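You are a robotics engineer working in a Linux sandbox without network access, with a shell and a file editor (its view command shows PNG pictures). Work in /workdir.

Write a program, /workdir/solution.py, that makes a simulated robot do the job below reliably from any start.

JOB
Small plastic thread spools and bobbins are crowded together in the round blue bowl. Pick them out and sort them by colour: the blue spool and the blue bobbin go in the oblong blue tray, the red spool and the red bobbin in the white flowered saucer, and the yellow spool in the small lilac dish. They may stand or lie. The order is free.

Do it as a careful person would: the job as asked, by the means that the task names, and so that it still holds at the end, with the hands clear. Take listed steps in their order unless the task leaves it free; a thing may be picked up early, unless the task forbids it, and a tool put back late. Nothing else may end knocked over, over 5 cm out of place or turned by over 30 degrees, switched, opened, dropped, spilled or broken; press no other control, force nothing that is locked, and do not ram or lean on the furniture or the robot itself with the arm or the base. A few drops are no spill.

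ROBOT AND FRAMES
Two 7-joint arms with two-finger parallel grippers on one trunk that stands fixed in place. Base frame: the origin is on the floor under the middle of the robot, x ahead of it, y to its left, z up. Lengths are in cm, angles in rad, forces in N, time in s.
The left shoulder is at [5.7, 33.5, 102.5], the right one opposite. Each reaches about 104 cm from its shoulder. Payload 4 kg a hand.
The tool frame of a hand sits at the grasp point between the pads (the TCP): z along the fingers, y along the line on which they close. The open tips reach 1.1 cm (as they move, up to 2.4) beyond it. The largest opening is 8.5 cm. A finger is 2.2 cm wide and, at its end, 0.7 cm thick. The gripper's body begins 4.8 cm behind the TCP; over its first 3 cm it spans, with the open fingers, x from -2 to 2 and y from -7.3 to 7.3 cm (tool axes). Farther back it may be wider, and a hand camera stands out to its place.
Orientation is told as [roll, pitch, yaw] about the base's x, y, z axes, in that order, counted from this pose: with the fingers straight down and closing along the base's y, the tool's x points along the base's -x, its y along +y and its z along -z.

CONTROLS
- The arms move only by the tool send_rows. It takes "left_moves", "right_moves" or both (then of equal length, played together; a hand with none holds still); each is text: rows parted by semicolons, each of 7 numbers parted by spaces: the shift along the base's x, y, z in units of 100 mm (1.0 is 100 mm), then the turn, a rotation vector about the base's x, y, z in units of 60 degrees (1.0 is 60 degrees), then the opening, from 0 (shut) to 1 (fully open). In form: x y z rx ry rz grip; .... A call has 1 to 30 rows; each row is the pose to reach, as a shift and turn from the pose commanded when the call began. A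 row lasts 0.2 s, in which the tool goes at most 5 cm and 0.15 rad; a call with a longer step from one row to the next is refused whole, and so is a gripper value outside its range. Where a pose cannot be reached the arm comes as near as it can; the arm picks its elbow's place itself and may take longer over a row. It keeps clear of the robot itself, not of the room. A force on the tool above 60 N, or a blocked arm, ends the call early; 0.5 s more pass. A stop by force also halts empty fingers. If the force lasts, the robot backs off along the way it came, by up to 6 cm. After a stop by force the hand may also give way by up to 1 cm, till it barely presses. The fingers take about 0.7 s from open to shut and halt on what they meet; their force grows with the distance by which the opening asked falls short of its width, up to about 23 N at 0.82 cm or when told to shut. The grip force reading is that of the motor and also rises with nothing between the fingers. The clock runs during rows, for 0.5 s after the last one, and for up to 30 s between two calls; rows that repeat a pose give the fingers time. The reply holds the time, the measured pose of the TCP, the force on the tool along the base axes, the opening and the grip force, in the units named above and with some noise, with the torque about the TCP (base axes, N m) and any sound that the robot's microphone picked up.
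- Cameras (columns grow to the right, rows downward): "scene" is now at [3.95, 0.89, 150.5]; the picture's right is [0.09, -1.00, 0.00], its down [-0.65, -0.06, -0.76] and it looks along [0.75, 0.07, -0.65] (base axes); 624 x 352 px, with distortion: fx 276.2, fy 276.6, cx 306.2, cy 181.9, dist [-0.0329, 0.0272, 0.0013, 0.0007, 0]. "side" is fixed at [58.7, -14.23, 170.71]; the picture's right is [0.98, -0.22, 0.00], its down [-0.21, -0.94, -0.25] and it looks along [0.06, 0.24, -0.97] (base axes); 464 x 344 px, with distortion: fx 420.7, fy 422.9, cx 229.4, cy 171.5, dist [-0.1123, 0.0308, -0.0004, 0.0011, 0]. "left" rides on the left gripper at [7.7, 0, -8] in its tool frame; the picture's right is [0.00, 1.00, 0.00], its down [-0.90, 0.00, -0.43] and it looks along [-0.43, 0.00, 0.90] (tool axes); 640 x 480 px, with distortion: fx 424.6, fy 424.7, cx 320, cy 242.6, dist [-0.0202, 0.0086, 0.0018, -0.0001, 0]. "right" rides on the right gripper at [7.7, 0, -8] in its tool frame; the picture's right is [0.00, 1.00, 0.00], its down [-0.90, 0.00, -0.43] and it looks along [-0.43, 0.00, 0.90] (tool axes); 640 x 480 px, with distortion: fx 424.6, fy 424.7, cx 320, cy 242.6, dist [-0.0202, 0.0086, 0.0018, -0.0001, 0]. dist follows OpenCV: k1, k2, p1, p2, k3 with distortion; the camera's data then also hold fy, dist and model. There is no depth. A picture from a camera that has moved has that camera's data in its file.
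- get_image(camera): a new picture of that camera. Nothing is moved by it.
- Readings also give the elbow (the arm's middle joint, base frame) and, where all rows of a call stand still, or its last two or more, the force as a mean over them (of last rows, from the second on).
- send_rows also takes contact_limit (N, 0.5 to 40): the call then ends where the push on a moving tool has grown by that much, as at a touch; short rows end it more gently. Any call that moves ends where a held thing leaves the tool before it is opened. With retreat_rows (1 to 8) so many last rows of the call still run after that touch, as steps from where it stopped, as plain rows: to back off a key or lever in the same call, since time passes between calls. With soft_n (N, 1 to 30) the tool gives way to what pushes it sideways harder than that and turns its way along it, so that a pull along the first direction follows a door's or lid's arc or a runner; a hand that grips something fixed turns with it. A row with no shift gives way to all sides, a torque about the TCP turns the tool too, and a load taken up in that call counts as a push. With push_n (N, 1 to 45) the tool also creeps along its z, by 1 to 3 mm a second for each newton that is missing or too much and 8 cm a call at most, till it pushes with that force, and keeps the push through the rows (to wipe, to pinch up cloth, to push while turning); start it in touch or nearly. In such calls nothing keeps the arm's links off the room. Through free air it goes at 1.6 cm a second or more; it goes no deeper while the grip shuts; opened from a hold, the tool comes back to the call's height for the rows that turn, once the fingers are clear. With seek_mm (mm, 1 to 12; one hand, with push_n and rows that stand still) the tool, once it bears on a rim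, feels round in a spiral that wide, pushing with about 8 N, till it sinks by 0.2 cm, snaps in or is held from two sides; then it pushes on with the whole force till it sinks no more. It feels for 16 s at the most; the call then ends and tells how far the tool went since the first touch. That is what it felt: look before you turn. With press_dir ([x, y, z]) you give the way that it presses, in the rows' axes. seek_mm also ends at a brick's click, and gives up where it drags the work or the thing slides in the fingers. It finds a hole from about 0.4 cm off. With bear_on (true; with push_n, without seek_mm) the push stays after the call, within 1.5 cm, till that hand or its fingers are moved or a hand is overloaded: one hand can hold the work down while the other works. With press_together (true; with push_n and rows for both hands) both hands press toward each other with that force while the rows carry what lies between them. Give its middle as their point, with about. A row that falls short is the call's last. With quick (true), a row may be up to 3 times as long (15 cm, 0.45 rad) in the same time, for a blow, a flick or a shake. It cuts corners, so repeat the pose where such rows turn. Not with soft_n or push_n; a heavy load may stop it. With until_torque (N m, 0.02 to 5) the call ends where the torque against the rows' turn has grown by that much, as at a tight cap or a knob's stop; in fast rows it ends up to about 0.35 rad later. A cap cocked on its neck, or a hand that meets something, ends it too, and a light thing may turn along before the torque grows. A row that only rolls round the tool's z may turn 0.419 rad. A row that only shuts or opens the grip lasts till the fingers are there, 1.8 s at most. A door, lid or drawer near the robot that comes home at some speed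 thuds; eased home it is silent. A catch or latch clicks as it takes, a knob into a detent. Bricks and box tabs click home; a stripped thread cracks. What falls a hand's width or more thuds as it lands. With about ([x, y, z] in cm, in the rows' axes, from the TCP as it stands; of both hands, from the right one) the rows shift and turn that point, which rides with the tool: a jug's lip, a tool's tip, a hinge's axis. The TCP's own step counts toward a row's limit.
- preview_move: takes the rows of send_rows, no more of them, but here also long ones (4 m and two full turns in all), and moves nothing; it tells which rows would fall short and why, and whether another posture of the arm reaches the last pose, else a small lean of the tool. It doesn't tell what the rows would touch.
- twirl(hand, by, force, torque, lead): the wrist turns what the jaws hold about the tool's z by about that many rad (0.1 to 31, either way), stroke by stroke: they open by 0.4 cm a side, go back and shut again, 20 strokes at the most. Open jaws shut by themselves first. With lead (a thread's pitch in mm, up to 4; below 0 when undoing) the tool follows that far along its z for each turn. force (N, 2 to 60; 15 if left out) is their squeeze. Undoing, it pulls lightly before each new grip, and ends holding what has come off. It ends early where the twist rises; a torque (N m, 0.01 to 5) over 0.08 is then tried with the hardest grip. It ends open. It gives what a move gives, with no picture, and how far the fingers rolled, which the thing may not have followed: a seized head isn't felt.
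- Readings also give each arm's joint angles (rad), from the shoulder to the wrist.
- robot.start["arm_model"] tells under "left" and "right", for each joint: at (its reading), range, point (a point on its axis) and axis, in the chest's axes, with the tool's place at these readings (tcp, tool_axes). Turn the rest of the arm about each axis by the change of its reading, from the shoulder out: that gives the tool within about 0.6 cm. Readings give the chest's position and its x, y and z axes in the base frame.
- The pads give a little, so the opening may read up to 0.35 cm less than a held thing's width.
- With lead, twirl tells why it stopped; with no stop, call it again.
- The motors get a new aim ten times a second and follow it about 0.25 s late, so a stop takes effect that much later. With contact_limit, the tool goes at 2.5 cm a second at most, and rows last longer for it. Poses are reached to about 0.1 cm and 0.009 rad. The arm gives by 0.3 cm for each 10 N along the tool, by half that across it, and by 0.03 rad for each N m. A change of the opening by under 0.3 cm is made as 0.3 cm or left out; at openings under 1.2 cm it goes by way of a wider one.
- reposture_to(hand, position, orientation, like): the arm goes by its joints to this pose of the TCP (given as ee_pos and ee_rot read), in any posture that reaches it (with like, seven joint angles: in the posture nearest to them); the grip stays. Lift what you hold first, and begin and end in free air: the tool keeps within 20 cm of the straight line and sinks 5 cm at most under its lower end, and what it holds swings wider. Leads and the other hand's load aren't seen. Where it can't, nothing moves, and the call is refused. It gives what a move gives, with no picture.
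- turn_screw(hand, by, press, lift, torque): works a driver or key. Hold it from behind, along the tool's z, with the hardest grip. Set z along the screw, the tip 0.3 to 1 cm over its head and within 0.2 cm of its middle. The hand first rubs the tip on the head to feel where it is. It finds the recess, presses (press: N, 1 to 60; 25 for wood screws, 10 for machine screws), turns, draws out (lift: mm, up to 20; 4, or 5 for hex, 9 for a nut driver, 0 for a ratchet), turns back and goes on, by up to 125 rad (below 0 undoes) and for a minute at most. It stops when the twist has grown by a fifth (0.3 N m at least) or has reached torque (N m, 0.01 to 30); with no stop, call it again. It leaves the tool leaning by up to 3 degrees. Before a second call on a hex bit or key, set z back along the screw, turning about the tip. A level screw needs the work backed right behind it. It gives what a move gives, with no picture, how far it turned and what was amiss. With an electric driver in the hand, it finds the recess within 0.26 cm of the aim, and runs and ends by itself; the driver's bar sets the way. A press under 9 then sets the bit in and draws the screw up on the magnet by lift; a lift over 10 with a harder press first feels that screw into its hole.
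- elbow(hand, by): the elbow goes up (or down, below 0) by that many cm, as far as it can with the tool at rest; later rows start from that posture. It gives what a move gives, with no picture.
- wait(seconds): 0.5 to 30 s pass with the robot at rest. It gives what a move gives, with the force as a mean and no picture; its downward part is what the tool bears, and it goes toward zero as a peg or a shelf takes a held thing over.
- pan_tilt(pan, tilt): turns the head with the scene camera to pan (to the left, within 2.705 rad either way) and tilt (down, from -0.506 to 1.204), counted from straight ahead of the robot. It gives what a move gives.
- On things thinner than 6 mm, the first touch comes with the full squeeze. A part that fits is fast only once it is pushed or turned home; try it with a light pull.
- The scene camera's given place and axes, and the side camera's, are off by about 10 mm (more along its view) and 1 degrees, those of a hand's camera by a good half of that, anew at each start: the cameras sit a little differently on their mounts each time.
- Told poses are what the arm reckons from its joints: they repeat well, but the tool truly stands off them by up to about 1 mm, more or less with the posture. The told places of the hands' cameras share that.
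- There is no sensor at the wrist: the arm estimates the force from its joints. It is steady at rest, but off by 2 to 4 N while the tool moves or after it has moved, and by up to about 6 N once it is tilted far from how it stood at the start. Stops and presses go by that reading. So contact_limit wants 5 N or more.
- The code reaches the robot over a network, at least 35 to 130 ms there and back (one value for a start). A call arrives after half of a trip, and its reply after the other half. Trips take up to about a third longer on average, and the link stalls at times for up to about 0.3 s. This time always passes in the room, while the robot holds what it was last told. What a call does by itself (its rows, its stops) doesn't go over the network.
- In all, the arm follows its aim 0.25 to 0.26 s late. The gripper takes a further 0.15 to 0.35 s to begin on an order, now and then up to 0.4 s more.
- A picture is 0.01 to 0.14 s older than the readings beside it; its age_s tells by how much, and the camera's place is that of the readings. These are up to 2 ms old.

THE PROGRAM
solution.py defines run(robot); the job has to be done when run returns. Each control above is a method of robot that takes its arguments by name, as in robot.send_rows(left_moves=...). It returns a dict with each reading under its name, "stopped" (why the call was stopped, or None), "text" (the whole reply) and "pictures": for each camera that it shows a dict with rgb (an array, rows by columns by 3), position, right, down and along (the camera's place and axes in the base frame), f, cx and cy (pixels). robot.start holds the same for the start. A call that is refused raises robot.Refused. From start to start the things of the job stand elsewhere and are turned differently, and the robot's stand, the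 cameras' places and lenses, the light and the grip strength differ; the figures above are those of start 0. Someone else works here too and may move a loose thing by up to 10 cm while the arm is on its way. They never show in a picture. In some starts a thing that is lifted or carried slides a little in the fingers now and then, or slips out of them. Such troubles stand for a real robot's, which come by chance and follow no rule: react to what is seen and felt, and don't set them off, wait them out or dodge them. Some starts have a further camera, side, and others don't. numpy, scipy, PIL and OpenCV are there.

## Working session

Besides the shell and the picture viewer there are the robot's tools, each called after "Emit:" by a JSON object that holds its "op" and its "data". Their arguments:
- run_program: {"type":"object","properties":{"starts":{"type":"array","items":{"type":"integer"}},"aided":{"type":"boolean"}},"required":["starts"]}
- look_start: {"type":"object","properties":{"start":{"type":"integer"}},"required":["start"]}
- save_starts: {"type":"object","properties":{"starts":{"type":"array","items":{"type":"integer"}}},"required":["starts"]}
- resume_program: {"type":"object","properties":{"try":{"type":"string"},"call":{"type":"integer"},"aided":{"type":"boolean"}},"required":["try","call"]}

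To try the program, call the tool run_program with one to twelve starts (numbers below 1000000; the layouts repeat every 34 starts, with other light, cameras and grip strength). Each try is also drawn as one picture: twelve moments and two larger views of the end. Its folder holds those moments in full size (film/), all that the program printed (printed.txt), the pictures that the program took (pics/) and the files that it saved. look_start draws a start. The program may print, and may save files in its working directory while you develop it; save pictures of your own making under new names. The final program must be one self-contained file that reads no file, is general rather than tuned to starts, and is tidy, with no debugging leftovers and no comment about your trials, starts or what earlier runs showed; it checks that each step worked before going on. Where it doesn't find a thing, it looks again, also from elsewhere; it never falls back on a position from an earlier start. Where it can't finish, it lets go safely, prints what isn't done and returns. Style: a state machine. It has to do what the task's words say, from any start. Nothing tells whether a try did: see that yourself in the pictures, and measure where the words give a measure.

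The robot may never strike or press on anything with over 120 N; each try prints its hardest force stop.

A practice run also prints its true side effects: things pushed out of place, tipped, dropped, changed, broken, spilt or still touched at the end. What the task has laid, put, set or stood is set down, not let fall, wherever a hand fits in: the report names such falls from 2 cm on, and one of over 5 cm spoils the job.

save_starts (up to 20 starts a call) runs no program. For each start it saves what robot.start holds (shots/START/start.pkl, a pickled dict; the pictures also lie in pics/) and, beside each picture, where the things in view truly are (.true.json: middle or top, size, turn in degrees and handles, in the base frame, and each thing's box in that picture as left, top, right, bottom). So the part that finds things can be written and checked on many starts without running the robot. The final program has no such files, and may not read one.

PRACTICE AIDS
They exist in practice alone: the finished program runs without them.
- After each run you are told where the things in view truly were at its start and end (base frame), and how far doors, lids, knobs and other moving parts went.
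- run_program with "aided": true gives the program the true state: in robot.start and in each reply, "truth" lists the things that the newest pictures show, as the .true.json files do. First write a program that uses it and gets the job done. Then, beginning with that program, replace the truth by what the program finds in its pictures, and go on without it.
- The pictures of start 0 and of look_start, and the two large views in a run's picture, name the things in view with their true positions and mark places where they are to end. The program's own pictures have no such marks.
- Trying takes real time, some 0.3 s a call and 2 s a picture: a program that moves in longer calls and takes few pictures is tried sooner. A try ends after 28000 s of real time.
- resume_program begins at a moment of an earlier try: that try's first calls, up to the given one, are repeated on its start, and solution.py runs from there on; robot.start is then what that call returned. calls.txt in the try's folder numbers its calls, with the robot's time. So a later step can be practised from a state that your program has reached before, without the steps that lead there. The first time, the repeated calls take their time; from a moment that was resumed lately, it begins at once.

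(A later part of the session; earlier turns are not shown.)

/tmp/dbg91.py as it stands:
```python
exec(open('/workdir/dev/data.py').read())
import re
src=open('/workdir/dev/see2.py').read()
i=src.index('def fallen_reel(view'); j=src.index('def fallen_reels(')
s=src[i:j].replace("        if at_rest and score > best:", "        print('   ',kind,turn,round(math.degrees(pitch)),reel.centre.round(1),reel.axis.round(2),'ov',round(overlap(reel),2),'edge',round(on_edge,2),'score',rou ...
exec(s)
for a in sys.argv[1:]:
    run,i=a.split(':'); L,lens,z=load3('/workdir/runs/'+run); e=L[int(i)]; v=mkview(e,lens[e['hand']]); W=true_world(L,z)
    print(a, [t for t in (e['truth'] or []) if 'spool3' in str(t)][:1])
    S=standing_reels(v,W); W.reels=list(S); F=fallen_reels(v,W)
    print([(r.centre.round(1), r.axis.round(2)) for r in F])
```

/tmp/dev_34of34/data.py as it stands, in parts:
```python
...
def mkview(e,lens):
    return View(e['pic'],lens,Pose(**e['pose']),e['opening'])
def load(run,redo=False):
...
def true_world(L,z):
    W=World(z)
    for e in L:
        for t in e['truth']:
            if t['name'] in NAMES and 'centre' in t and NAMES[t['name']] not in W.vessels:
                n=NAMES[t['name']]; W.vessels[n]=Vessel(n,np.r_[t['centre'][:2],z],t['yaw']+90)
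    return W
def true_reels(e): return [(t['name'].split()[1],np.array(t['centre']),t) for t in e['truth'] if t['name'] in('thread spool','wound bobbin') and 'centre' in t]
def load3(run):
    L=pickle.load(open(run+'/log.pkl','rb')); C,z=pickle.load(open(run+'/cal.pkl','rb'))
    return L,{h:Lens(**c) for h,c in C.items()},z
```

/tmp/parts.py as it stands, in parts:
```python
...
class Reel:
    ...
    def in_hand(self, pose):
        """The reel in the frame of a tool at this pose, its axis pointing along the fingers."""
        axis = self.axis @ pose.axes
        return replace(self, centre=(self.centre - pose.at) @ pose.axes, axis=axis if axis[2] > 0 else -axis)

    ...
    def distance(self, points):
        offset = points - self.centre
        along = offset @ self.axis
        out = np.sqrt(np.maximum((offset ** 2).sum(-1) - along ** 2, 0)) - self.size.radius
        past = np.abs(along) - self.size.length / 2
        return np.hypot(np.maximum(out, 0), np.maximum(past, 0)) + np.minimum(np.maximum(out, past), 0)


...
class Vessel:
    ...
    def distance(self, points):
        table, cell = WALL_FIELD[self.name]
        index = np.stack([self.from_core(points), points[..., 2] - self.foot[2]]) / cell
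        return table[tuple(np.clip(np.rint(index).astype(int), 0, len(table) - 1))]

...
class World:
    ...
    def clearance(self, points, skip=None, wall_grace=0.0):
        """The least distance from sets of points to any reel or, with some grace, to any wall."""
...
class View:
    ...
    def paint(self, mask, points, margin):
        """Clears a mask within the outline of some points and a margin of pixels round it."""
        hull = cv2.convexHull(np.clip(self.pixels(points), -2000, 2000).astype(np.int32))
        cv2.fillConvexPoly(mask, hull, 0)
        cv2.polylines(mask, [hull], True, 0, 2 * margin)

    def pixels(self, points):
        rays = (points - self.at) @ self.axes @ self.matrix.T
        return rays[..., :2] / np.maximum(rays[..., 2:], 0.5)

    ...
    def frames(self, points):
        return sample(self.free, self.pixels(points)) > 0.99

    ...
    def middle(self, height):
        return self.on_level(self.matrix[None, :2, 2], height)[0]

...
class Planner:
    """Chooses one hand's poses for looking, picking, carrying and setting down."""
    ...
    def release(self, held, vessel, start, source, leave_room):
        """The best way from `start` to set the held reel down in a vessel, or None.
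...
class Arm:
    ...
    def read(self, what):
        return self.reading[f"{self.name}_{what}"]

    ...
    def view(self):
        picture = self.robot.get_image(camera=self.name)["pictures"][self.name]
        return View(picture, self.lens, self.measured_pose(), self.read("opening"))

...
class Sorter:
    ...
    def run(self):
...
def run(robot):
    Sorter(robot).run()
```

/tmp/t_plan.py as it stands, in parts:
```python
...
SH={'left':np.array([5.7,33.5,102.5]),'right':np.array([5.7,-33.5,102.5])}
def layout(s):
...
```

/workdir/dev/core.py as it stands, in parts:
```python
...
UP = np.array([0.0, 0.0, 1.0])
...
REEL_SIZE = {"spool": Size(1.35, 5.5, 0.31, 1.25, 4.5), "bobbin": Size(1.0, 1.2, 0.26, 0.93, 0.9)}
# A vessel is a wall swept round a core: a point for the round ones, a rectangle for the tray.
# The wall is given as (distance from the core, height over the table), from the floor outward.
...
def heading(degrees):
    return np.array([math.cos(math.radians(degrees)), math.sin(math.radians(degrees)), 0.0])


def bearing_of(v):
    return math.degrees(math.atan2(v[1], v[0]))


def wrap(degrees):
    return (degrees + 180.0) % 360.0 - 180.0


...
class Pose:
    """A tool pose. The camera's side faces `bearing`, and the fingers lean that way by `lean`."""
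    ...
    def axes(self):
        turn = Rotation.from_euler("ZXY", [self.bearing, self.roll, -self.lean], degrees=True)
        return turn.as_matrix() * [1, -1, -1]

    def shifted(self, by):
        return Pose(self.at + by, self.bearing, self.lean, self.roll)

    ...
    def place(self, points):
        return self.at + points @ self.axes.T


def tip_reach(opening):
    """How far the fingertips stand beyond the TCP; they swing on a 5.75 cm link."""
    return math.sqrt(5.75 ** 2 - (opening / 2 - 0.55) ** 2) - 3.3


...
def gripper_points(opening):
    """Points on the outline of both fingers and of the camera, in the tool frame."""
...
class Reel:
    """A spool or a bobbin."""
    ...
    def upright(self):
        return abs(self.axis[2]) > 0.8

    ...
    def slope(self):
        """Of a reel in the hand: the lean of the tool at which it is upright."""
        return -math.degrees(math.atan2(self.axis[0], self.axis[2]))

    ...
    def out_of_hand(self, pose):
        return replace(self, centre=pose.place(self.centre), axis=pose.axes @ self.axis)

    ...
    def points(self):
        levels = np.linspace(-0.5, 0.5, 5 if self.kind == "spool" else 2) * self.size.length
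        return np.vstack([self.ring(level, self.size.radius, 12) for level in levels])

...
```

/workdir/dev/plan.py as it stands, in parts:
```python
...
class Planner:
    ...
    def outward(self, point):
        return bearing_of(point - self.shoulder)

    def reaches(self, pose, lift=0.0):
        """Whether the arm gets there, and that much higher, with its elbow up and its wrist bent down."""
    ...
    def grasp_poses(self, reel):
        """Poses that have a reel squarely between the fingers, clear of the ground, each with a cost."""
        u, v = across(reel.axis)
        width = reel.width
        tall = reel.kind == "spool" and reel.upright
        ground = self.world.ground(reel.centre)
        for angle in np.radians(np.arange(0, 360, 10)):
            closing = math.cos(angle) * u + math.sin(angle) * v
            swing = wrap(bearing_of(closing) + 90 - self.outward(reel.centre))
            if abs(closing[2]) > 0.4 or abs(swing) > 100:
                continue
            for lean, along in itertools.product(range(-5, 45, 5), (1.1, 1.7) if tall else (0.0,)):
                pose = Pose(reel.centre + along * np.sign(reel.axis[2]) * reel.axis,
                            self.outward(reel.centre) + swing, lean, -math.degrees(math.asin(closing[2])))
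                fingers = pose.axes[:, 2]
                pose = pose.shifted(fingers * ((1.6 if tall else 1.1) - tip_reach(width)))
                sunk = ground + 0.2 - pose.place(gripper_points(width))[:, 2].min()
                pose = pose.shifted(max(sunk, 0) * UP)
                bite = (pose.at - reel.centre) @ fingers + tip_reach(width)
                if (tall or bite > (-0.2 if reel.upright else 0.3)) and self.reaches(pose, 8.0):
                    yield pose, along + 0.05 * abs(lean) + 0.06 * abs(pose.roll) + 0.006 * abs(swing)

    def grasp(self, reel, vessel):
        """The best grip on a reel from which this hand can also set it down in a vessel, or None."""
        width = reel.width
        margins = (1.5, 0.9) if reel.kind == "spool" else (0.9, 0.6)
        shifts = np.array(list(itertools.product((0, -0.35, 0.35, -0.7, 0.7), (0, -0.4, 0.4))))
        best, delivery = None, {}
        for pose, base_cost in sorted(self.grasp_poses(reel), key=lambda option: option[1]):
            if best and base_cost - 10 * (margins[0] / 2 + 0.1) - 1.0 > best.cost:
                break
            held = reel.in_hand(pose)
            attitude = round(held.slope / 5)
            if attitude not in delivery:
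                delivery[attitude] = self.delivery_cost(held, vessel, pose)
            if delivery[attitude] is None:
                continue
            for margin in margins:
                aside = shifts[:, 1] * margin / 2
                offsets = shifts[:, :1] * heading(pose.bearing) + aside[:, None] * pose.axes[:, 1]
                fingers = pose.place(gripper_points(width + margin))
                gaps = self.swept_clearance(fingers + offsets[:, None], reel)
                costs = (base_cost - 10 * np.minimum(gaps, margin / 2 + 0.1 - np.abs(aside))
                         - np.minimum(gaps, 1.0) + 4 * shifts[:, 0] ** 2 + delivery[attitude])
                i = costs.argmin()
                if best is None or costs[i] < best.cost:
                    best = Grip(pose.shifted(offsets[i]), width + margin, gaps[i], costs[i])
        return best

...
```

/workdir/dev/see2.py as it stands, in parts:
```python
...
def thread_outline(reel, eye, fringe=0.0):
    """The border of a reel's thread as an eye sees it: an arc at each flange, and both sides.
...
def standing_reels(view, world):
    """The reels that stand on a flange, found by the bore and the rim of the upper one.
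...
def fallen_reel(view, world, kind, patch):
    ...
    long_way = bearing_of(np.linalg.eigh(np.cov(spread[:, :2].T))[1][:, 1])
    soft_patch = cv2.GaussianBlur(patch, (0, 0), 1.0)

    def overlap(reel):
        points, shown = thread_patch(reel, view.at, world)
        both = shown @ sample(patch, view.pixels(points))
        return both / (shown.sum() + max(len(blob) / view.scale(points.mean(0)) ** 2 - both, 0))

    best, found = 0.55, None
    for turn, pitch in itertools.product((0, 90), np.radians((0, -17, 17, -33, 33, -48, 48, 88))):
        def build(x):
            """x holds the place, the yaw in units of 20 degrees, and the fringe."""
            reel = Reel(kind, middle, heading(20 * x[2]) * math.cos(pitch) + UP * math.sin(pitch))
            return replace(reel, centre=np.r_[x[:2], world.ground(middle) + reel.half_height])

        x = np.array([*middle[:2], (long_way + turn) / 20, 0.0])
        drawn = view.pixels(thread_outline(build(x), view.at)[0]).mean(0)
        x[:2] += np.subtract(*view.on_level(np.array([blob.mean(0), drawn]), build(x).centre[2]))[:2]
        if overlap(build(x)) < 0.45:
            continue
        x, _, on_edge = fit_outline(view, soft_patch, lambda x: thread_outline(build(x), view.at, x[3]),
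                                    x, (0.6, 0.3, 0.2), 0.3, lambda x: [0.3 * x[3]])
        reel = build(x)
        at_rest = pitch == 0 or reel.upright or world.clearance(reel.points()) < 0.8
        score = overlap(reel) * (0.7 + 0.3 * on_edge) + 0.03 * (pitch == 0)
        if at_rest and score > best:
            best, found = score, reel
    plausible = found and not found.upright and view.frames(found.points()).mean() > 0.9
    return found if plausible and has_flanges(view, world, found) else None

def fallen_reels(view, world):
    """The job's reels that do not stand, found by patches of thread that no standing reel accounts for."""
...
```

View /tmp/v/m.png

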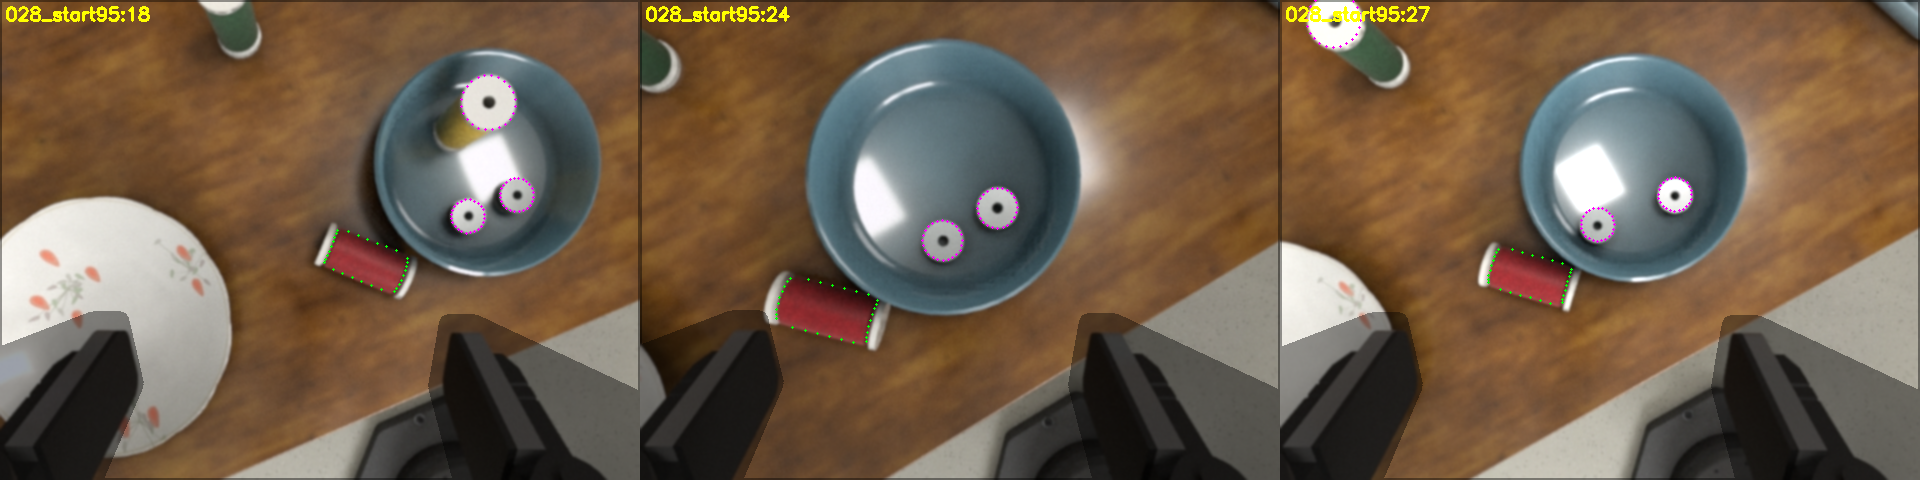

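```bash
cd /workdir; cp -r dev /tmp/dev_028; python3 - <<'EOF'
p='dev/plan.py'; s=open(p).read()
old=s[s.index('        tall = reel.kind == "spool" and reel.upright\n'):s.index('    def grasp(self, reel, vessel):')]
new='''        tall = reel.kind == "spool" and reel.upright
        levels = (1.1, 1.7) if tall else (0.0, 1.3, -1.3) if reel.kind == "spool" else (0.0,)
        ground = self.world.ground(reel.centre)
        for angle in np.radians(np.arange(0, 360, 10)):
            closing = math.cos(angle) * u + math.sin(angle) * v
            swing = wrap(bearing_of(closing) + 90 - self.outward(reel.centre))
            if abs(closing[2]) > 0.4 or abs(swing) > 100:
                continue
            for lean, along in itertools.product(range(-5, 45, 5), levels):
                hold = reel.centre + along * math.copysign(1, reel.axis[2]) * reel.axis
                pose = Pose(hold, self.outward(reel.centre) + swing, lean, -math.degrees(math.asin(closing[2])))
                fingers = pose.axes[:, 2]
                pose = pose.shifted(fingers * ((1.6 if tall else 1.1) - tip_reach(width)))
                sunk = ground + 0.2 - pose.place(gripper_points(width))[:, 2].min()
                pose = pose.shifted(max(sunk, 0) * UP)
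                bite = (pose.at - hold) @ fingers + tip_reach(width)
                if (tall or bite > (-0.2 if reel.upright else 0.3)) and self.reaches(pose, 8.0):
                    off_middle = along if tall else 2 * abs(along)
                    yield pose, off_middle + 0.05 * abs(lean) + 0.06 * abs(pose.roll) + 0.006 * abs(swing)

'''
s=s.replace(old,new)
s=s.replace('''                pose = Pose(hold, self.outward(reel.centre) + swing, lean, -math.degrees(math.asin(closing[2])))
''','''                pose = Pose(hold, self.outward(reel.centre) + swing, lean, roll)
''').replace('''            if abs(closing[2]) > 0.4 or abs(swing) > 100:
''','''            roll = -math.degrees(math.asin(closing[2]))
            if abs(roll) > 23.6 or abs(swing) > 100:
''').replace("abs(roll) > 23.6","abs(roll) > 24").replace("0.06 * abs(pose.roll) + 0.006 * abs(swing)\n\n    def grasp(","0.06 * abs(roll) + 0.006 * abs(swing)\n\n    def grasp(")
open(p,'w').write(s)
p='dev/see2.py'; s=open(p).read()
s=s.replace("np.radians((0, -17, 17, -33, 33, -48, 48, 88))","np.radians((0, *LEANING, *np.negative(LEANING), 88))")
open(p,'w').write(s)
p='dev/core.py'; s=open(p).read()
s=s.replace('''# A vessel is a wall swept''','''LEANING = (15, 28, 39, 50)  # the pitches tried for a reel that is propped on something
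# A vessel is a wall swept''')
open(p,'w').write(s)
EOF
python3 /tmp/dbg91.py 028_start91:23 028_start91:24 028_start91:26 028_start91:28 028_start91:35 028_start91:36 028_start91:40| grep -v "spool 90"; cat /tmp/t_cover.py; cat /tmp/replay.py
```

```text
028_start91:23 []
    spool 0 0 [77.7  0.8 76.6] [-1.    0.01  0.  ] ov 0.85 edge 0.63 score 0.79 rest True -0.25 flanges True
    spool 0 15 [77.2  0.8 77.3] [-0.96  0.05  0.26] ov 0.82 edge 0.5 score 0.7 rest True -0.65 flanges True
    spool 0 28 [76.8  0.8 77.8] [-0.88 -0.05  0.47] ov 0.89 edge 0.53 score 0.76 rest True -0.34 flanges True
    spool 0 39 [76.6  0.8 78.1] [-0.77  0.07  0.63] ov 0.81 edge 0.5 score 0.69 rest True -0.1 flanges False
    spool 0 50 [76.9  0.7 78.3] [-0.64 -0.02  0.77] ov 0.7 edge 0.57 score 0.6 rest True -0.27 flanges False
    spool 0 -15 [77.1  0.8 77.3] [-0.96  0.05 -0.26] ov 0.8 edge 0.63 score 0.72 rest True -0.4 flanges True
    spool 0 -28 [77.4  0.8 77.8] [-0.88  0.06 -0.47] ov 0.84 edge 0.7 score 0.76 rest True -0.1 flanges True
    spool 0 -39 [77.8  0.7 78.1] [-0.77  0.06 -0.63] ov 0.98 edge 1.0 score 0.98 rest True 0.07 flanges True
    spool 0 -50 [77.7  0.7 78.3] [-0.64  0.06 -0.77] ov 0.83 edge 0.7 score 0.76 rest True 0.43 flanges False
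[(array([77.8,  0.7, 78.1]), array([-0.77,  0.06, -0.63]))]
028_start91:24 []
    spool 0 0 [77.6  0.8 76.6] [-1.    0.05  0.  ] ov 0.78 edge 0.63 score 0.72 rest True -0.21 flanges True
    spool 0 15 [77.3  0.8 77.3] [-0.96  0.06  0.26] ov 0.78 edge 0.5 score 0.66 rest True -0.65 flanges True
    spool 0 28 [76.4  0.8 77.8] [-0.88 -0.    0.47] ov 0.75 edge 0.4 score 0.62 rest True -0.05 flanges True
    spool 0 39 [76.5  0.8 78.1] [-0.78 -0.    0.63] ov 0.85 edge 0.57 score 0.74 rest True 0.05 flanges True
    spool 0 50 [76.7  0.8 78.3] [-0.63  0.11  0.77] ov 0.76 edge 0.43 score 0.63 rest True -0.05 flanges False
    spool 0 -15 [77.   0.8 77.3] [-0.96  0.06 -0.26] ov 0.76 edge 0.63 score 0.68 rest True -0.43 flanges True
    spool 0 -28 [77.4  0.8 77.8] [-0.88  0.07 -0.47] ov 0.85 edge 0.7 score 0.77 rest True -0.2 flanges True
    spool 0 -39 [77.7  0.7 78.1] [-0.77  0.06 -0.63] ov 0.98 edge 1.0 score 0.98 rest True 0.11 flanges True
    spool 0 -50 [77.6  0.7 78.3] [-0.64  0.06 -0.77] ov 0.82 edge 0.7 score 0.74 rest True 0.47 flanges False
[(array([77.7,  0.7, 78.1]), array([-0.77,  0.06, -0.63]))]
028_start91:26 []
    spool 0 0 [77.6  0.8 76.6] [-1.    0.04  0.  ] ov 0.78 edge 0.6 score 0.71 rest True -0.21 flanges True
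    spool 0 15 [77.3  0.8 77.3] [-0.96  0.09  0.26] ov 0.77 edge 0.5 score 0.65 rest True -0.65 flanges True
    spool 0 28 [76.9  0.8 77.8] [-0.88  0.1   0.47] ov 0.83 edge 0.5 score 0.71 rest True -0.4 flanges True
    spool 0 39 [76.5  0.8 78.1] [-0.77  0.07  0.63] ov 0.86 edge 0.5 score 0.73 rest True 0.05 flanges True
    spool 0 50 [76.6  0.8 78.3] [-0.64 -0.04  0.77] ov 0.77 edge 0.43 score 0.64 rest True 0.05 flanges False
    spool 0 -15 [77.   0.8 77.3] [-0.96  0.06 -0.26] ov 0.76 edge 0.63 score 0.67 rest True -0.43 flanges True
    spool 0 -28 [77.4  0.8 77.8] [-0.88  0.07 -0.47] ov 0.84 edge 0.7 score 0.77 rest True -0.15 flanges True
    spool 0 -39 [77.8  0.7 78.1] [-0.77  0.07 -0.63] ov 0.98 edge 1.0 score 0.98 rest True 0.11 flanges True
    spool 0 -50 [77.6  0.7 78.3] [-0.64  0.06 -0.77] ov 0.82 edge 0.7 score 0.74 rest True 0.47 flanges False
[(array([77.8,  0.7, 78.1]), array([-0.77,  0.07, -0.63]))]
028_start91:28 []
    spool 0 0 [77.6  0.8 76.6] [-1.    0.03  0.  ] ov 0.77 edge 0.63 score 0.72 rest True -0.25 flanges True
    spool 0 15 [77.3  0.7 77.3] [-0.97 -0.02  0.26] ov 0.75 edge 0.5 score 0.64 rest True -0.69 flanges True
    spool 0 28 [76.9  0.8 77.8] [-0.87  0.12  0.47] ov 0.85 edge 0.43 score 0.71 rest True -0.43 flanges True
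    spool 0 39 [76.5  0.8 78.1] [-0.77  0.06  0.63] ov 0.84 edge 0.5 score 0.71 rest True 0.05 flanges True
    spool 0 50 [76.8  0.8 78.3] [-0.63  0.11  0.77] ov 0.75 edge 0.43 score 0.62 rest True -0.14 flanges False
    spool 0 -15 [77.   0.8 77.3] [-0.96  0.06 -0.26] ov 0.77 edge 0.63 score 0.68 rest True -0.43 flanges True
    spool 0 -28 [77.4  0.8 77.8] [-0.88  0.06 -0.47] ov 0.84 edge 0.7 score 0.77 rest True -0.15 flanges True
    spool 0 -39 [77.8  0.7 78.1] [-0.77  0.06 -0.63] ov 0.98 edge 1.0 score 0.98 rest True 0.1 flanges True
    spool 0 -50 [77.6  0.7 78.3] [-0.64  0.06 -0.77] ov 0.81 edge 0.7 score 0.74 rest True 0.49 flanges False
[(array([77.8,  0.7, 78.1]), array([-0.77,  0.06, -0.63]))]
028_start91:35 []
    spool 0 0 [77.6  0.7 76.6] [-1.    0.09  0.  ] ov 0.8 edge 0.8 score 0.78 rest True -0.21 flanges True
    spool 0 15 [76.9  0.7 77.3] [-0.97  0.04  0.26] ov 0.73 edge 0.5 score 0.62 rest True -0.56 flanges False
    spool 0 28 [77.4  0.7 77.8] [-0.88  0.1   0.47] ov 0.66 edge 0.6 score 0.58 rest True -0.5 flanges True
    spool 0 39 [77.6  0.7 78.1] [-0.78  0.04  0.63] ov 0.53 edge 0.6 score 0.47 rest True -0.49 flanges True
    spool 0 -15 [77.7  0.7 77.3] [-0.96  0.07 -0.26] ov 0.91 edge 0.73 score 0.84 rest True -0.18 flanges True
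    spool 0 -28 [77.6  0.7 77.8] [-0.88  0.07 -0.47] ov 0.91 edge 0.7 score 0.82 rest True 0.05 flanges True
    spool 0 -39 [77.8  0.7 78.1] [-0.78  0.06 -0.63] ov 0.89 edge 1.0 score 0.89 rest True 0.07 flanges True
    spool 0 -50 [78.1  0.7 78.3] [-0.64  0.05 -0.77] ov 0.84 edge 0.7 score 0.76 rest True 0.25 flanges False
[(array([77.8,  0.7, 78.1]), array([-0.78,  0.06, -0.63]))]
028_start91:36 []
    spool 0 0 [77.5  1.1 76.6] [-0.98 -0.2   0.  ] ov 0.79 edge 0.7 score 0.75 rest True -0.28 flanges True
    spool 0 15 [77.2  0.9 77.3] [-0.95 -0.15  0.26] ov 0.77 edge 0.6 score 0.67 rest True -0.65 flanges True
    spool 0 28 [77.2  0.7 77.8] [-0.87 -0.15  0.47] ov 0.69 edge 0.5 score 0.58 rest True -0.45 flanges True
    spool 0 39 [77.3  0.6 78.1] [-0.74 -0.24  0.63] ov 0.6 edge 0.5 score 0.51 rest True -0.4 flanges True
    spool 0 50 [77.6  0.6 78.3] [-0.61 -0.21  0.77] ov 0.42 edge 0.57 score 0.37 rest True -0.47 flanges True
    spool 0 -15 [77.8  1.  77.3] [-0.96 -0.12 -0.26] ov 0.85 edge 0.6 score 0.75 rest True -0.27 flanges True
    spool 0 -28 [77.6  0.8 77.8] [-0.88  0.01 -0.47] ov 0.85 edge 0.7 score 0.77 rest True 0.05 flanges True
    spool 0 -39 [77.9  0.8 78.1] [-0.77  0.06 -0.63] ov 0.9 edge 1.0 score 0.9 rest True -0.05 flanges True
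    spool 0 -50 [78.2  0.8 78.3] [-0.63  0.11 -0.77] ov 0.84 edge 0.7 score 0.76 rest True 0.25 flanges False
[(array([77.9,  0.8, 78.1]), array([-0.77,  0.06, -0.63]))]
028_start91:40 []
    spool 0 0 [74.1 21.4 76.8] [-0.62  0.79  0.  ] ov 0.45 edge 0.36 score 0.39 rest True -0.22 flanges True
    spool 0 -15 [74.5 20.5 77.5] [-0.39  0.89 -0.26] ov 0.54 edge 0.3 score 0.43 rest True 0.23 flanges True
    spool 0 -28 [75.1 19.9 78. ] [-0.54  0.7  -0.47] ov 0.65 edge 0.33 score 0.52 rest True 0.71 flanges True
    spool 0 88 [74.1 21.3 78.4] [ 0.01 -0.03  1.  ] ov 0.84 edge 0.83 score 0.8 rest True 0.86 flanges True
    spool 0 0 [77.2 -0.1 76.6] [-0.88  0.48  0.  ] ov 0.71 edge 0.5 score 0.64 rest True -0.7 flanges True
    spool 0 15 [76.7  0.8 77.3] [-0.65  0.72  0.26] ov 0.7 edge 0.47 score 0.59 rest True -0.07 flanges True
    spool 0 28 [76.7  0.9 77.8] [-0.69  0.56  0.47] ov 0.68 edge 0.53 score 0.59 rest True -0.05 flanges True
    spool 0 39 [77.1  1.1 78.1] [-0.44  0.64  0.63] ov 0.53 edge 0.5 score 0.45 rest True -0.05 flanges False
    spool 0 50 [77.4  1.  78.3] [-0.24  0.6   0.77] ov 0.32 edge 0.5 score 0.27 rest True 0.07 flanges False
    spool 0 -15 [77.6  0.1 77.3] [-0.9   0.34 -0.26] ov 0.77 edge 0.6 score 0.68 rest True -0.3 flanges True
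    spool 0 -28 [77.8  0.5 77.8] [-0.88  0.1  -0.47] ov 0.77 edge 0.63 score 0.68 rest True -0.05 flanges True
    spool 0 -39 [77.8  0.6 78.1] [-0.78  0.05 -0.63] ov 0.81 edge 0.97 score 0.8 rest True 0.15 flanges True
    spool 0 -50 [77.7  0.5 78.3] [-0.62  0.17 -0.77] ov 0.7 edge 0.47 score 0.59 rest True 0.49 flanges True
    spool 0 88 [76.9 -0.  78.2] [-0.03  0.01  1.  ] ov 0.54 edge 0.47 score 0.45 rest True 0.56 flanges False
[(array([77.8,  0.6, 78.1]), array([-0.78,  0.05, -0.63]))]
exec(open('/tmp/t_plan.py').read().split("def one(a)")[0])
def case(a):
    s,vn,kind,pitch,az=a; W,R=layout(s); b=W.vessels['bowl']; W.reels=W.reels[-1:]
    ax=heading(az)*math.cos(math.radians(pitch))+UP*math.sin(math.radians(pitch))
    r=Reel(kind,b.foot,ax); r.centre=np.r_[(b.foot+heading(az)*{48:4.1,33:3.2,17:2.3,0:1.0}[pitch])[:2],b.floor+r.half_height]; W.reels.append(r)
    V=W.vessels[vn]; o=[]; t=time.process_time()
    for h,sh in SH.items():
        P=Planner(W,sh); g=P.grasp(r,V)
        if g: o.append((g.clearance<=.1,g.cost+.1*np.linalg.norm(V.foot-sh),h,P,g))
    t=time.process_time()-t
    if not o: return f'{a} NONE {t:.0f}s'
    _,_,h,P,g=min(o,key=lambda x:x[:2]); W.reels.remove(r); held=r.in_hand(g.pose); rel=P.release(held,V,g.pose.shifted(4*UP),g.pose.at,False)
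    out=held.out_of_hand(rel.pose)
    return f'{a} {h} gclr {g.clearance:.2f} lean {g.pose.lean} rclr {rel.clearance:.2f} rlean {rel.pose.lean:.0f} pitch {math.degrees(math.asin(min(1,abs(out.axis[2])))):.0f} {t:.0f}s'
if __name__=='__main__':
    C=eval(sys.argv[1])
    with Pool(2) as p:
        for l in p.imap(case,C): print(l,flush=True)
exec(open('/workdir/dev/data.py').read())
run,a,b,col=sys.argv[1],int(sys.argv[2]),int(sys.argv[3]),sys.argv[4]
L,lens,z=load3('/workdir/runs/'+run); W=World(z); k={'blue':0,'red':1,'yellow':2}[col]
for i,e in enumerate(L[:b]):
    if 12<i<a-1: continue
    v=mkview(e,lens[e['hand']])
    if e['held']: v.paint(v.free,Reel(*e['held']).out_of_hand(v.tool).points(),14)
    sh=absorb(W,v)
    if i>=a: print(i,e['tag'],[(id(r)%9973,r in sh,r.colour,r.centre.round(1).tolist(),r.axis.round(2).tolist()) for r in W.reels if r.kind=='spool' and r.colour in(col,None)])
```

```bash
cd /workdir; nproc; ls /tmp/*.py; python3 - <<'EOF'
import pickle
L=pickle.load(open('runs/028_start91/log.pkl','rb'))
for t in L[24]['truth']: print(t)
EOF
ls runs | cut -c1-3 | uniq -c | tr '\n' ' '
```

```text
2
/tmp/a2.py
/tmp/allp.py
/tmp/col.py
/tmp/crop.py
/tmp/dbg91.py
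/tmp/dist.py
/tmp/dv.py
/tmp/endm.py
/tmp/fm.py
/tmp/lm.py
/tmp/ls.py
/tmp/ls2.py
/tmp/meas.py
/tmp/mont.py
/tmp/parts.py
/tmp/prof.py
/tmp/replay.py
/tmp/show.py
/tmp/solution_34of34.py
/tmp/t.py
/tmp/t1.py
/tmp/t_abs.py
/tmp/t_cover.py
/tmp/t_one.py
/tmp/t_plan.py
/tmp/t_rel.py
/tmp/t_tray.py
/tmp/tc.py
/tmp/tc2.py
/tmp/tc3.py
/tmp/tf0.py
/tmp/tf1.py
/tmp/tfp.py
/tmp/th.py
/tmp/tr.py
/tmp/tr2.py
/tmp/tv.py
/tmp/tv2.py
{'name': 'thread spool', 'centre': [81.3, -23.1, 78.1], 'size': [2.7, 2.7, 5.5], 'yaw': -143.0, 'tilt': 0, 'foot_top_z': [75.4, 80.9]}
{'name': 'bobbin tray', 'top': [79.7, -21.3, 75.2], 'size': [6.2, 10.2], 'yaw': 45.0}
{'name': 'thread spool', 'centre': [74.1, 21.4, 78.4], 'size': [2.7, 2.7, 5.5], 'yaw': -34.0, 'tilt': 0, 'foot_top_z': [75.6, 81.1]}
{'name': 'pin saucer', 'top': [74.1, 19.6, 75.6], 'size': [8.0, 8.0], 'yaw': -74.0}
{'name': 'thread spool', 'centre': [77.7, 0.8, 78.2], 'size': [2.7, 2.7, 5.5], 'yaw': -107.0, 'tilt': 50, 'foot_top_z': [75.1, 81.2]}
{'name': 'lilac dish', 'top': [87.0, -5.2, 75.4], 'size': [4.4, 4.4], 'yaw': -90.0}
{'name': 'wound bobbin', 'centre': [71.5, -1.8, 76.0], 'size': [2.0, 2.0, 1.2], 'yaw': -90.0, 'tilt': 0, 'foot_top_z': [75.4, 76.6]}
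{'name': 'wound bobbin', 'centre': [71.5, 1.4, 76.0], 'size': [2.0, 2.0, 1.2], 'yaw': -90.0, 'tilt': 0, 'foot_top_z': [75.4, 76.6]}
{'name': 'button bowl', 'centre': [74.0, -0.2, 76.7], 'size': [12.8, 12.5, 3.3], 'yaw': -90.0, 'tilt': 0, 'foot_top_z': [75.0, 78.3]}
{'name': 'lilac dish', 'centre': [87.0, -5.2, 76.1], 'size': [6.9, 6.7, 2.1], 'yaw': -90.0, 'tilt': 0, 'foot_top_z': [75.0, 77.1]}
{'name': 'thread spool', 'centre': [87.5, 9.8, 77.7], 'size': [2.7, 2.7, 5.5], 'yaw': -90.0, 'tilt': 0, 'foot_top_z': [75.0, 80.5]}
{'name': 'flowered saucer', 'centre': [74.1, 19.6, 76.4], 'size': [14.8, 14.8, 2.8], 'yaw': -74.0, 'tilt': 0, 'foot_top_z': [75.0, 77.8]}
{'name': 'bobbin tray', 'centre': [79.7, -21.3, 75.8], 'size': [7.0, 11.0, 1.6], 'yaw': 45.0, 'tilt': 0, 'foot_top_z': [75.0, 76.6]}
{'name': 'lint roller', 'centre': [95.0, 37.0, 77.6], 'size': [21.7, 5.1, 5.1], 'yaw': -87.0, 'tilt': 0, 'foot_top_z': [75.0, 80.1], 'handles': [[94.7, 42.6, 77.6]]}
      1 003       1 004       1 005      12 006       1 007       2 008      12 009       8 010       8 011       8 012       1 014       1 015      12 016      10 017       8 018       6 019      12 020      12 021      11 022      11 023       1 024       4 025       8 026       8 027       8 028 
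```

```bash
cd /workdir; cat > /tmp/t_fallen.py <<'EOF'
exec(open('/workdir/dev/data.py').read())
from multiprocessing import Pool
def one(run):
    try: L,lens,z=load3(run)
    except Exception: return []
    if not L or L[0].get('truth') is None or 'held' not in L[0]: return []
    W=true_world(L,z); out=[]
    for i,e in enumerate(L):
        if e['tag']=='survey': continue
        T=[(k,c,t) for k,c,t in true_reels(e) if 20<t['tilt']<160 and t['foot_top_z'][0]<z+1.5]
        if not T and i%6: continue
        v=mkview(e,lens[e['hand']]); W=true_world([e]+L,z)
        if e['held']: v.paint(v.free,Reel(*e['held']).out_of_hand(v.tool).points(),14)
        t0=time.process_time()
        W.reels=standing_reels(v,W); F=fallen_reels(v,W); dt=time.process_time()-t0
        for k,c,t in T:
            probe=Reel(k,c,UP)
            vis=v.slope(c)<40 and v.frames(c+3*np.array([heading(a) for a in range(0,360,30)])*(1 if k=='spool' else .4)).all()
            m=[r for r in F if r.kind==k and np.linalg.norm((r.centre-c)[:2])<1.5]
            if m:
                r=m[0]; F.remove(r)
                out.append(('hit',run[-12:],i,e['tag'],k,abs(90-t['tilt']),round(np.linalg.norm((r.centre-c)[:2]),2),round(r.centre[2]-c[2],2),round(math.degrees(math.asin(min(1,abs(r.axis[2]))))-abs(90-t['tilt']),0),dt))
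            elif vis: out.append(('miss',run[-12:],i,e['tag'],k,abs(90-t['tilt'])))
        for r in F: out.append(('false',run[-12:],i,e['tag'],r.kind,r.centre.round(1).tolist(),r.axis.round(2).tolist()))
    return out
if __name__=='__main__':
    runs=sorted(glob.glob('/workdir/runs/01[6-9]_*')+glob.glob('/workdir/runs/02[6-9]_*'))
    with Pool(2) as p: R=sum(p.map(one,runs,1),[])
    pickle.dump(R,open(sys.argv[1],'wb'))
    for k in ('spool','bobbin'):
      for lo,hi in ((0,5),(5,25),(25,71)):
        H=np.array([r[6:] for r in R if r[0]=='hit' and r[4]==k and lo<=r[5]<hi]); M=[r for r in R if r[0]=='miss' and r[4]==k and lo<=r[5]<hi]
        if len(H): print(k,lo,hi,'hits',len(H),'miss',len(M),'med',np.median(np.abs(H),0),'p95',np.percentile(np.abs(H),95,axis=0))
        else: print(k,lo,hi,'miss',len(M))
    print('false',sum(r[0]=='false' for r in R))
EOF
cp dev/see2.py /tmp/see2_disc.py; cp dev/core.py /tmp/core_disc.py
time timeout 560 python3 /tmp/t_fallen.py /tmp/fallen_disc.pkl
```

```text
spool 0 5 hits 180 miss 0 med [0.15 0.15 0.   0.8 ] p95 [0.26 0.36 2.   1.19]
spool 5 25 hits 22 miss 0 med [0.11 0.39 5.   0.83] p95 [ 0.24  0.76 16.    1.16]
spool 25 71 hits 49 miss 12 med [0.14 0.1  3.   1.07] p95 [0.57 1.27 7.   1.43]
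bobbin 0 5 hits 19 miss 0 med [0.13 0.15 0.   1.11] p95 [0.22 0.31 0.   1.38]
bobbin 5 25 miss 0
bobbin 25 71 miss 0
false 4
real	2m30.968s
user	4m56.642s
sys	0m1.939s
```

```bash
cd /workdir; python3 - <<'EOF'
import pickle
R=pickle.load(open('/tmp/fallen_disc.pkl','rb'))
for r in R:
    if r[0]!='hit' or r[6]>0.5: print(r)
p='dev/see2.py'; s=open(p).read()
old=s[s.index("    best, found = 0.55, None\n    for turn, pitch"):s.index("        drawn = view.pixels(thread_outline(build(x)")]
new='''    best, found = 0.55, None
    for turn, pitch in itertools.product((0, 90), (0, -20, 20, -42, 42, 88)):
        def build(x):
            """x holds the place, the yaw in units of 20 degrees, the fringe, and a leaning reel's pitch."""
            rise = math.radians(pitch + 20 * x[4] * (0 < abs(pitch) < 88))
            reel = Reel(kind, middle, heading(20 * x[2]) * math.cos(rise) + UP * math.sin(rise))
            return replace(reel, centre=np.r_[x[:2], world.ground(middle) + reel.half_height])

        x = np.array([*middle[:2], (long_way + turn) / 20, 0.0, 0.0])
'''
s=s.replace(old,new).replace("x, (0.6, 0.3, 0.2), 0.3, lambda x: [0.3 * x[3]])","x, (0.6, 0.3, 0.2), 0.3, lambda x: x[3:] * (0.3, 0.08))")
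open(p,'w').write(s)
p='dev/core.py'; s=open(p).read()
s=s.replace("LEANING = (15, 28, 39, 50)  # the pitches tried for a reel that is propped on something\n","")
open(p,'w').write(s)
EOF
time timeout 560 python3 /tmp/t_fallen.py /tmp/fallen_cont.pkl; python3 - <<'EOF'
import pickle
R=pickle.load(open('/tmp/fallen_cont.pkl','rb'))
for r in R:
    if r[0]!='hit' or r[6]>0.5: print(r)
EOF
```

```text
('false', '/018_start59', 66, 'search', 'bobbin', [64.7, 22.1, 76.5], [0.15, -0.99, 0.0])
('false', '/018_start59', 108, 'search', 'bobbin', [64.7, 22.1, 76.5], [0.05, -1.0, 0.0])
('false', '/018_start59', 126, 'search', 'bobbin', [64.6, 22.1, 76.5], [0.4, -0.92, 0.0])
('miss', '/026_start80', 20, 'approach', 'spool', 53)
('hit', '/026_start80', 28, 'recover', 'spool', 53, np.float64(0.63), np.float64(-1.27), -3.0, 1.0325419209999964)
('miss', '/026_start80', 41, 'approach', 'spool', 53)
('false', '/026_start80', 41, 'approach', 'bobbin', [75.9, -9.1, 76.0], [0.68, -0.69, 0.26])
('hit', '/026_start80', 42, 'hover', 'spool', 53, np.float64(0.72), np.float64(-1.27), -3.0, 0.9047801460000002)
('hit', '/026_start80', 43, 'lift', 'spool', 53, np.float64(1.0), np.float64(-1.48), -14.0, 0.6139923379999956)
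('miss', '/026_start84', 27, 'recover', 'spool', 46)
('miss', '/026_start84', 28, 'approach', 'spool', 46)
('miss', '/026_start84', 31, 'approach', 'spool', 46)
('miss', '/026_start84', 33, 'approach', 'spool', 44)
('miss', '/026_start84', 35, 'approach', 'spool', 44)
('miss', '/026_start84', 37, 'approach', 'spool', 44)
('miss', '/026_start84', 39, 'approach', 'spool', 44)
('miss', '/026_start84', 42, 'inspect', 'spool', 43)
('miss', '/027_start84', 23, 'approach', 'spool', 45)
('miss', '/027_start84', 25, 'approach', 'spool', 45)
spool 0 5 hits 180 miss 0 med [0.14 0.15 0.   0.52] p95 [0.26 0.36 2.   0.8 ]
spool 5 25 hits 22 miss 0 med [0.12 0.36 7.   0.5 ] p95 [ 0.34  0.86 16.    0.77]
spool 25 71 hits 51 miss 9 med [0.13 0.08 1.   0.63] p95 [0.76 1.06 7.5  1.16]
bobbin 0 5 hits 19 miss 0 med [0.13 0.15 0.   0.77] p95 [0.22 0.31 0.   0.9 ]
bobbin 5 25 miss 0
bobbin 25 71 miss 0
false 4
('false', '/018_start59', 66, 'search', 'bobbin', [64.7, 22.1, 76.5], [0.15, -0.99, 0.0])
('false', '/018_start59', 108, 'search', 'bobbin', [64.7, 22.1, 76.5], [0.05, -1.0, 0.0])
('false', '/018_start59', 126, 'search', 'bobbin', [64.6, 22.1, 76.5], [0.4, -0.92, 0.0])
('miss', '/026_start80', 13, 'recover', 'spool', 53)
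('miss', '/026_start80', 14, 'approach', 'spool', 53)
('miss', '/026_start80', 15, 'approach', 'spool', 53)
('miss', '/026_start80', 16, 'approach', 'spool', 53)
('miss', '/026_start80', 17, 'approach', 'spool', 53)
('miss', '/026_start80', 18, 'approach', 'spool', 53)
('miss', '/026_start80', 20, 'approach', 'spool', 53)
('miss', '/026_start80', 41, 'approach', 'spool', 53)
('false', '/026_start80', 41, 'approach', 'bobbin', [75.9, -9.1, 76.0], [0.72, -0.66, 0.2])
('hit', '/026_start80', 42, 'hover', 'spool', 53, np.float64(1.05), np.float64(-1.39), -10.0, 0.6093198810000047)
('hit', '/026_start80', 43, 'lift', 'spool', 53, np.float64(1.12), np.float64(-1.42), -11.0, 0.4616790520000009)
('hit', '/026_start84', 42, 'inspect', 'spool', 43, np.float64(1.3), np.float64(-0.42), -12.0, 0.7017808909999985)
('miss', '/028_start91', 40, 'inspect', 'spool', 40)
real	1m46.701s
user	3m28.919s
sys	0m1.726s
```

```bash
cd /workdir; sed -i 's/return abs(self.axis\[2\]) > 0.8/return abs(self.axis[2]) > 0.9/' dev/core.py; sed -i 's/(0, -20, 20, -42, 42, 88)/(0, -20, 20, -45, 45, 88)/' dev/see2.py
time timeout 560 python3 /tmp/t_fallen.py /tmp/fallen_cont.pkl; python3 - <<'EOF'
import pickle
R=pickle.load(open('/tmp/fallen_cont.pkl','rb'))
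for r in R:
    if r[0]!='hit' or r[6]>0.5 or abs(r[8])>8: print(r)
EOF
```

```text
spool 0 5 hits 180 miss 0 med [0.14 0.14 0.   0.61] p95 [0.26 0.36 2.   0.92]
spool 5 25 hits 22 miss 0 med [0.12 0.36 7.   0.61] p95 [ 0.34  0.86 16.    0.86]
spool 25 71 hits 59 miss 2 med [0.13 0.08 1.   0.75] p95 [0.5  1.25 5.   1.34]
bobbin 0 5 hits 19 miss 0 med [0.13 0.15 0.   0.83] p95 [0.22 0.31 0.   0.95]
bobbin 5 25 miss 0
bobbin 25 71 miss 0
false 4
('hit', '/017_start50', 14, 'approach', 'spool', 13, np.float64(0.11), np.float64(-0.87), -13.0, 0.6048138709999993)
('false', '/018_start59', 66, 'search', 'bobbin', [64.7, 22.1, 76.5], [0.15, -0.99, 0.0])
('false', '/018_start59', 108, 'search', 'bobbin', [64.7, 22.1, 76.5], [0.05, -1.0, 0.0])
('false', '/018_start59', 126, 'search', 'bobbin', [64.6, 22.1, 76.5], [0.4, -0.92, 0.0])
('hit', '/018_start64', 39, 'approach', 'spool', 20, np.float64(0.39), np.float64(-0.93), -20.0, 0.8756856500000012)
('miss', '/026_start80', 20, 'approach', 'spool', 53)
('hit', '/026_start80', 28, 'recover', 'spool', 53, np.float64(0.8), np.float64(-1.39), -10.0, 0.8324997910000036)
('miss', '/026_start80', 41, 'approach', 'spool', 53)
('false', '/026_start80', 41, 'approach', 'bobbin', [75.9, -9.1, 76.0], [0.72, -0.67, 0.2])
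('hit', '/026_start80', 42, 'hover', 'spool', 53, np.float64(0.91), np.float64(-1.3), -5.0, 0.7052578520000026)
('hit', '/026_start80', 43, 'lift', 'spool', 53, np.float64(1.12), np.float64(-1.42), -11.0, 0.5807706850000045)
('hit', '/026_start82', 28, 'verify', 'spool', 10, np.float64(0.19), np.float64(-0.69), -10.0, 0.5864688189999967)
('hit', '/026_start82', 46, 'check', 'spool', 10, np.float64(0.19), np.float64(-0.69), -10.0, 0.7053856530000004)
('hit', '028_start100', 14, 'approach', 'spool', 16, np.float64(0.35), np.float64(-0.76), -16.0, 0.5374301209999999)
('hit', '028_start100', 18, 'approach', 'spool', 16, np.float64(0.24), np.float64(-0.76), -16.0, 0.6060464660000093)
('hit', '028_start100', 23, 'approach', 'spool', 16, np.float64(0.24), np.float64(-0.76), -16.0, 0.6158898409999978)
real	2m7.978s
user	3m59.621s
sys	0m1.771s
```

```bash
cd /workdir; cat > /tmp/t_side.py <<'EOF'
exec(open('/tmp/t_plan.py').read().split("def one(a)")[0])
def case(a):
    s,vn,az,yaw,inside=a; W,R=layout(s); b=W.vessels['bowl']; W.reels=W.reels[-1:]
    r=Reel('spool',b.foot,heading(az+yaw))
    # roll it against the wall
    for d in (np.arange(0,6,.05)[::-1] if inside else np.arange(6,12,.05)):
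        c=b.foot+heading(az)*d; r.centre=np.r_[c[:2],(b.floor if inside else W.table)+1.35]
        if b.distance(r.points()).min()>0.02: break
    if W.clearance(r.points())<0: return f'{a} skip'
    W.reels.append(r)
    V=W.vessels[vn]; o=[]; t=time.process_time()
    for h,sh in SH.items():
        P=Planner(W,sh); g=P.grasp(r,V)
        if g: o.append((g.clearance<=.1,g.cost+.1*np.linalg.norm(V.foot-sh),h,P,g))
    t=time.process_time()-t
    if not o: return f'{a} NONE {t:.0f}s'
    _,_,h,P,g=min(o,key=lambda x:x[:2]); W.reels.remove(r); held=r.in_hand(g.pose); rel=P.release(held,V,g.pose.shifted(4*UP),g.pose.at,False)
    return f'{a} {h} gclr {g.clearance:.2f} lean {g.pose.lean} roll {g.pose.roll:.0f} held {held.centre.round(1)} rclr {rel.clearance:.2f} rlean {rel.pose.lean:.0f} {t:.0f}s'
if __name__=='__main__':
    C=eval(sys.argv[1])
    with Pool(2) as p:
        for l in p.imap(case,C): print(l,flush=True)
EOF
head -30 /tmp/t_plan.py; time python3 /tmp/t_side.py "[(27,v,az,yaw,i) for v,az in (('saucer',105),('tray',180),('dish',200)) for yaw in (0,60,75,90,120) for i in (0,1)]"
```

```text
import json,inspect as I
exec(open('/workdir/dev/data.py').read())
from multiprocessing import Pool
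SH={'left':np.array([5.7,33.5,102.5]),'right':np.array([5.7,-33.5,102.5])}
def layout(s):
    T=[]
    for f in glob.glob(f'/workdir/shots/{s}/pics/*scene.true.json')+glob.glob(f'/workdir/shots/{s}/pics/*true.json'): T+=json.load(open(f))['things']
    z=74.87; W=World(z); g=lambda n:next(t for t in T if t['name']==n and 'top' in t)
    s1=np.array(next(t for t in T if t['name']=='thread spool')['centre']); b=np.r_[s1[:2]+(-.4,2.7),z]
    W.vessels['bowl']=Vessel('bowl',b)
    for n,k in (('tray','bobbin tray'),('saucer','pin saucer'),('dish','lilac dish')):
        W.vessels[n]=Vessel(n,np.r_[g(k)['top'][:2],z],g(k)['yaw']+90 if n=='tray' else 0)
    R=[Reel('spool',b+(x,y,3.15),UP) for x,y in ((.4,-2.7),(.4,2.7),(2.7,0))]+[Reel('bobbin',b+(-2.5,y,1.0),UP) for y in (1.6,-1.6)]
    W.reels=R+[Reel('spool',b+(13.5,10,2.75),UP)]
    return W,R
def one(a):
    s,v=a; rng=np.random.default_rng(100*s+v); W,R=layout(s); out=[]
    if v:
        W.vessels['tray'].yaw=rng.uniform(0,180)
        for n in ('tray','saucer'):
            for _ in range(50):
                old=W.vessels[n].foot; new=old+heading(rng.uniform(0,360))*rng.uniform(0,4)
                if all(np.linalg.norm(new-o.foot)>min(np.linalg.norm(old-o.foot),14) for o in W.vessels.values() if o.name!=n): W.vessels[n].foot=new; break
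    for job,r in zip(JOBS,R):
        if os.environ.get('TRAY') and job.vessel!='tray': W.reels.remove(r); continue
        if v and r.kind=='bobbin' and rng.random()<.5:
            for _ in range(50):
                c=W.vessels['bowl'].foot+heading(rng.uniform(0,360))*rng.uniform(0,3.6)+UP
                if all(o is r or np.linalg.norm((o.centre-c)[:2])>2.3 for o in W.reels): r.centre=c; break
        V=W.vessels[job.vessel]; more=job.kind=='spool' and job.vessel!='dish'; opts=[]; t=time.process_time()multiprocessing.pool.RemoteTraceback: 
"""
Traceback (most recent call last):
  File "/tmp/t_side.py", line 13, in case
    P=Planner(W,sh); g=P.grasp(r,V)
                       ~~~~~~~^^^^^
  File "/tmp/parts.py", line 924, in grasp
    for pose, base_cost in sorted(self.grasp_poses(reel), key=lambda option: option[1]):
                           ~~~~~~^^^^^^^^^^^^^^^^^^^^^^^^^^^^^^^^^^^^^^^^^^^^^^^^^^^^^^
  File "/tmp/parts.py", line 903, in grasp_poses
    roll = -math.degrees(math.asin(closing[2]))
                         ~~~~~~~~~^^^^^^^^^^^^
ValueError: math domain error
"""

The above exception was the direct cause of the following exception:

Traceback (most recent call last):
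  File "/tmp/t_side.py", line 22, in <module>
    for l in p.imap(case,C): print(l,flush=True)
             ~~~~~~^^^^^^^^
ValueError: math domain error

real	0m0.667s
user	0m0.673s
sys	0m0.131s
```

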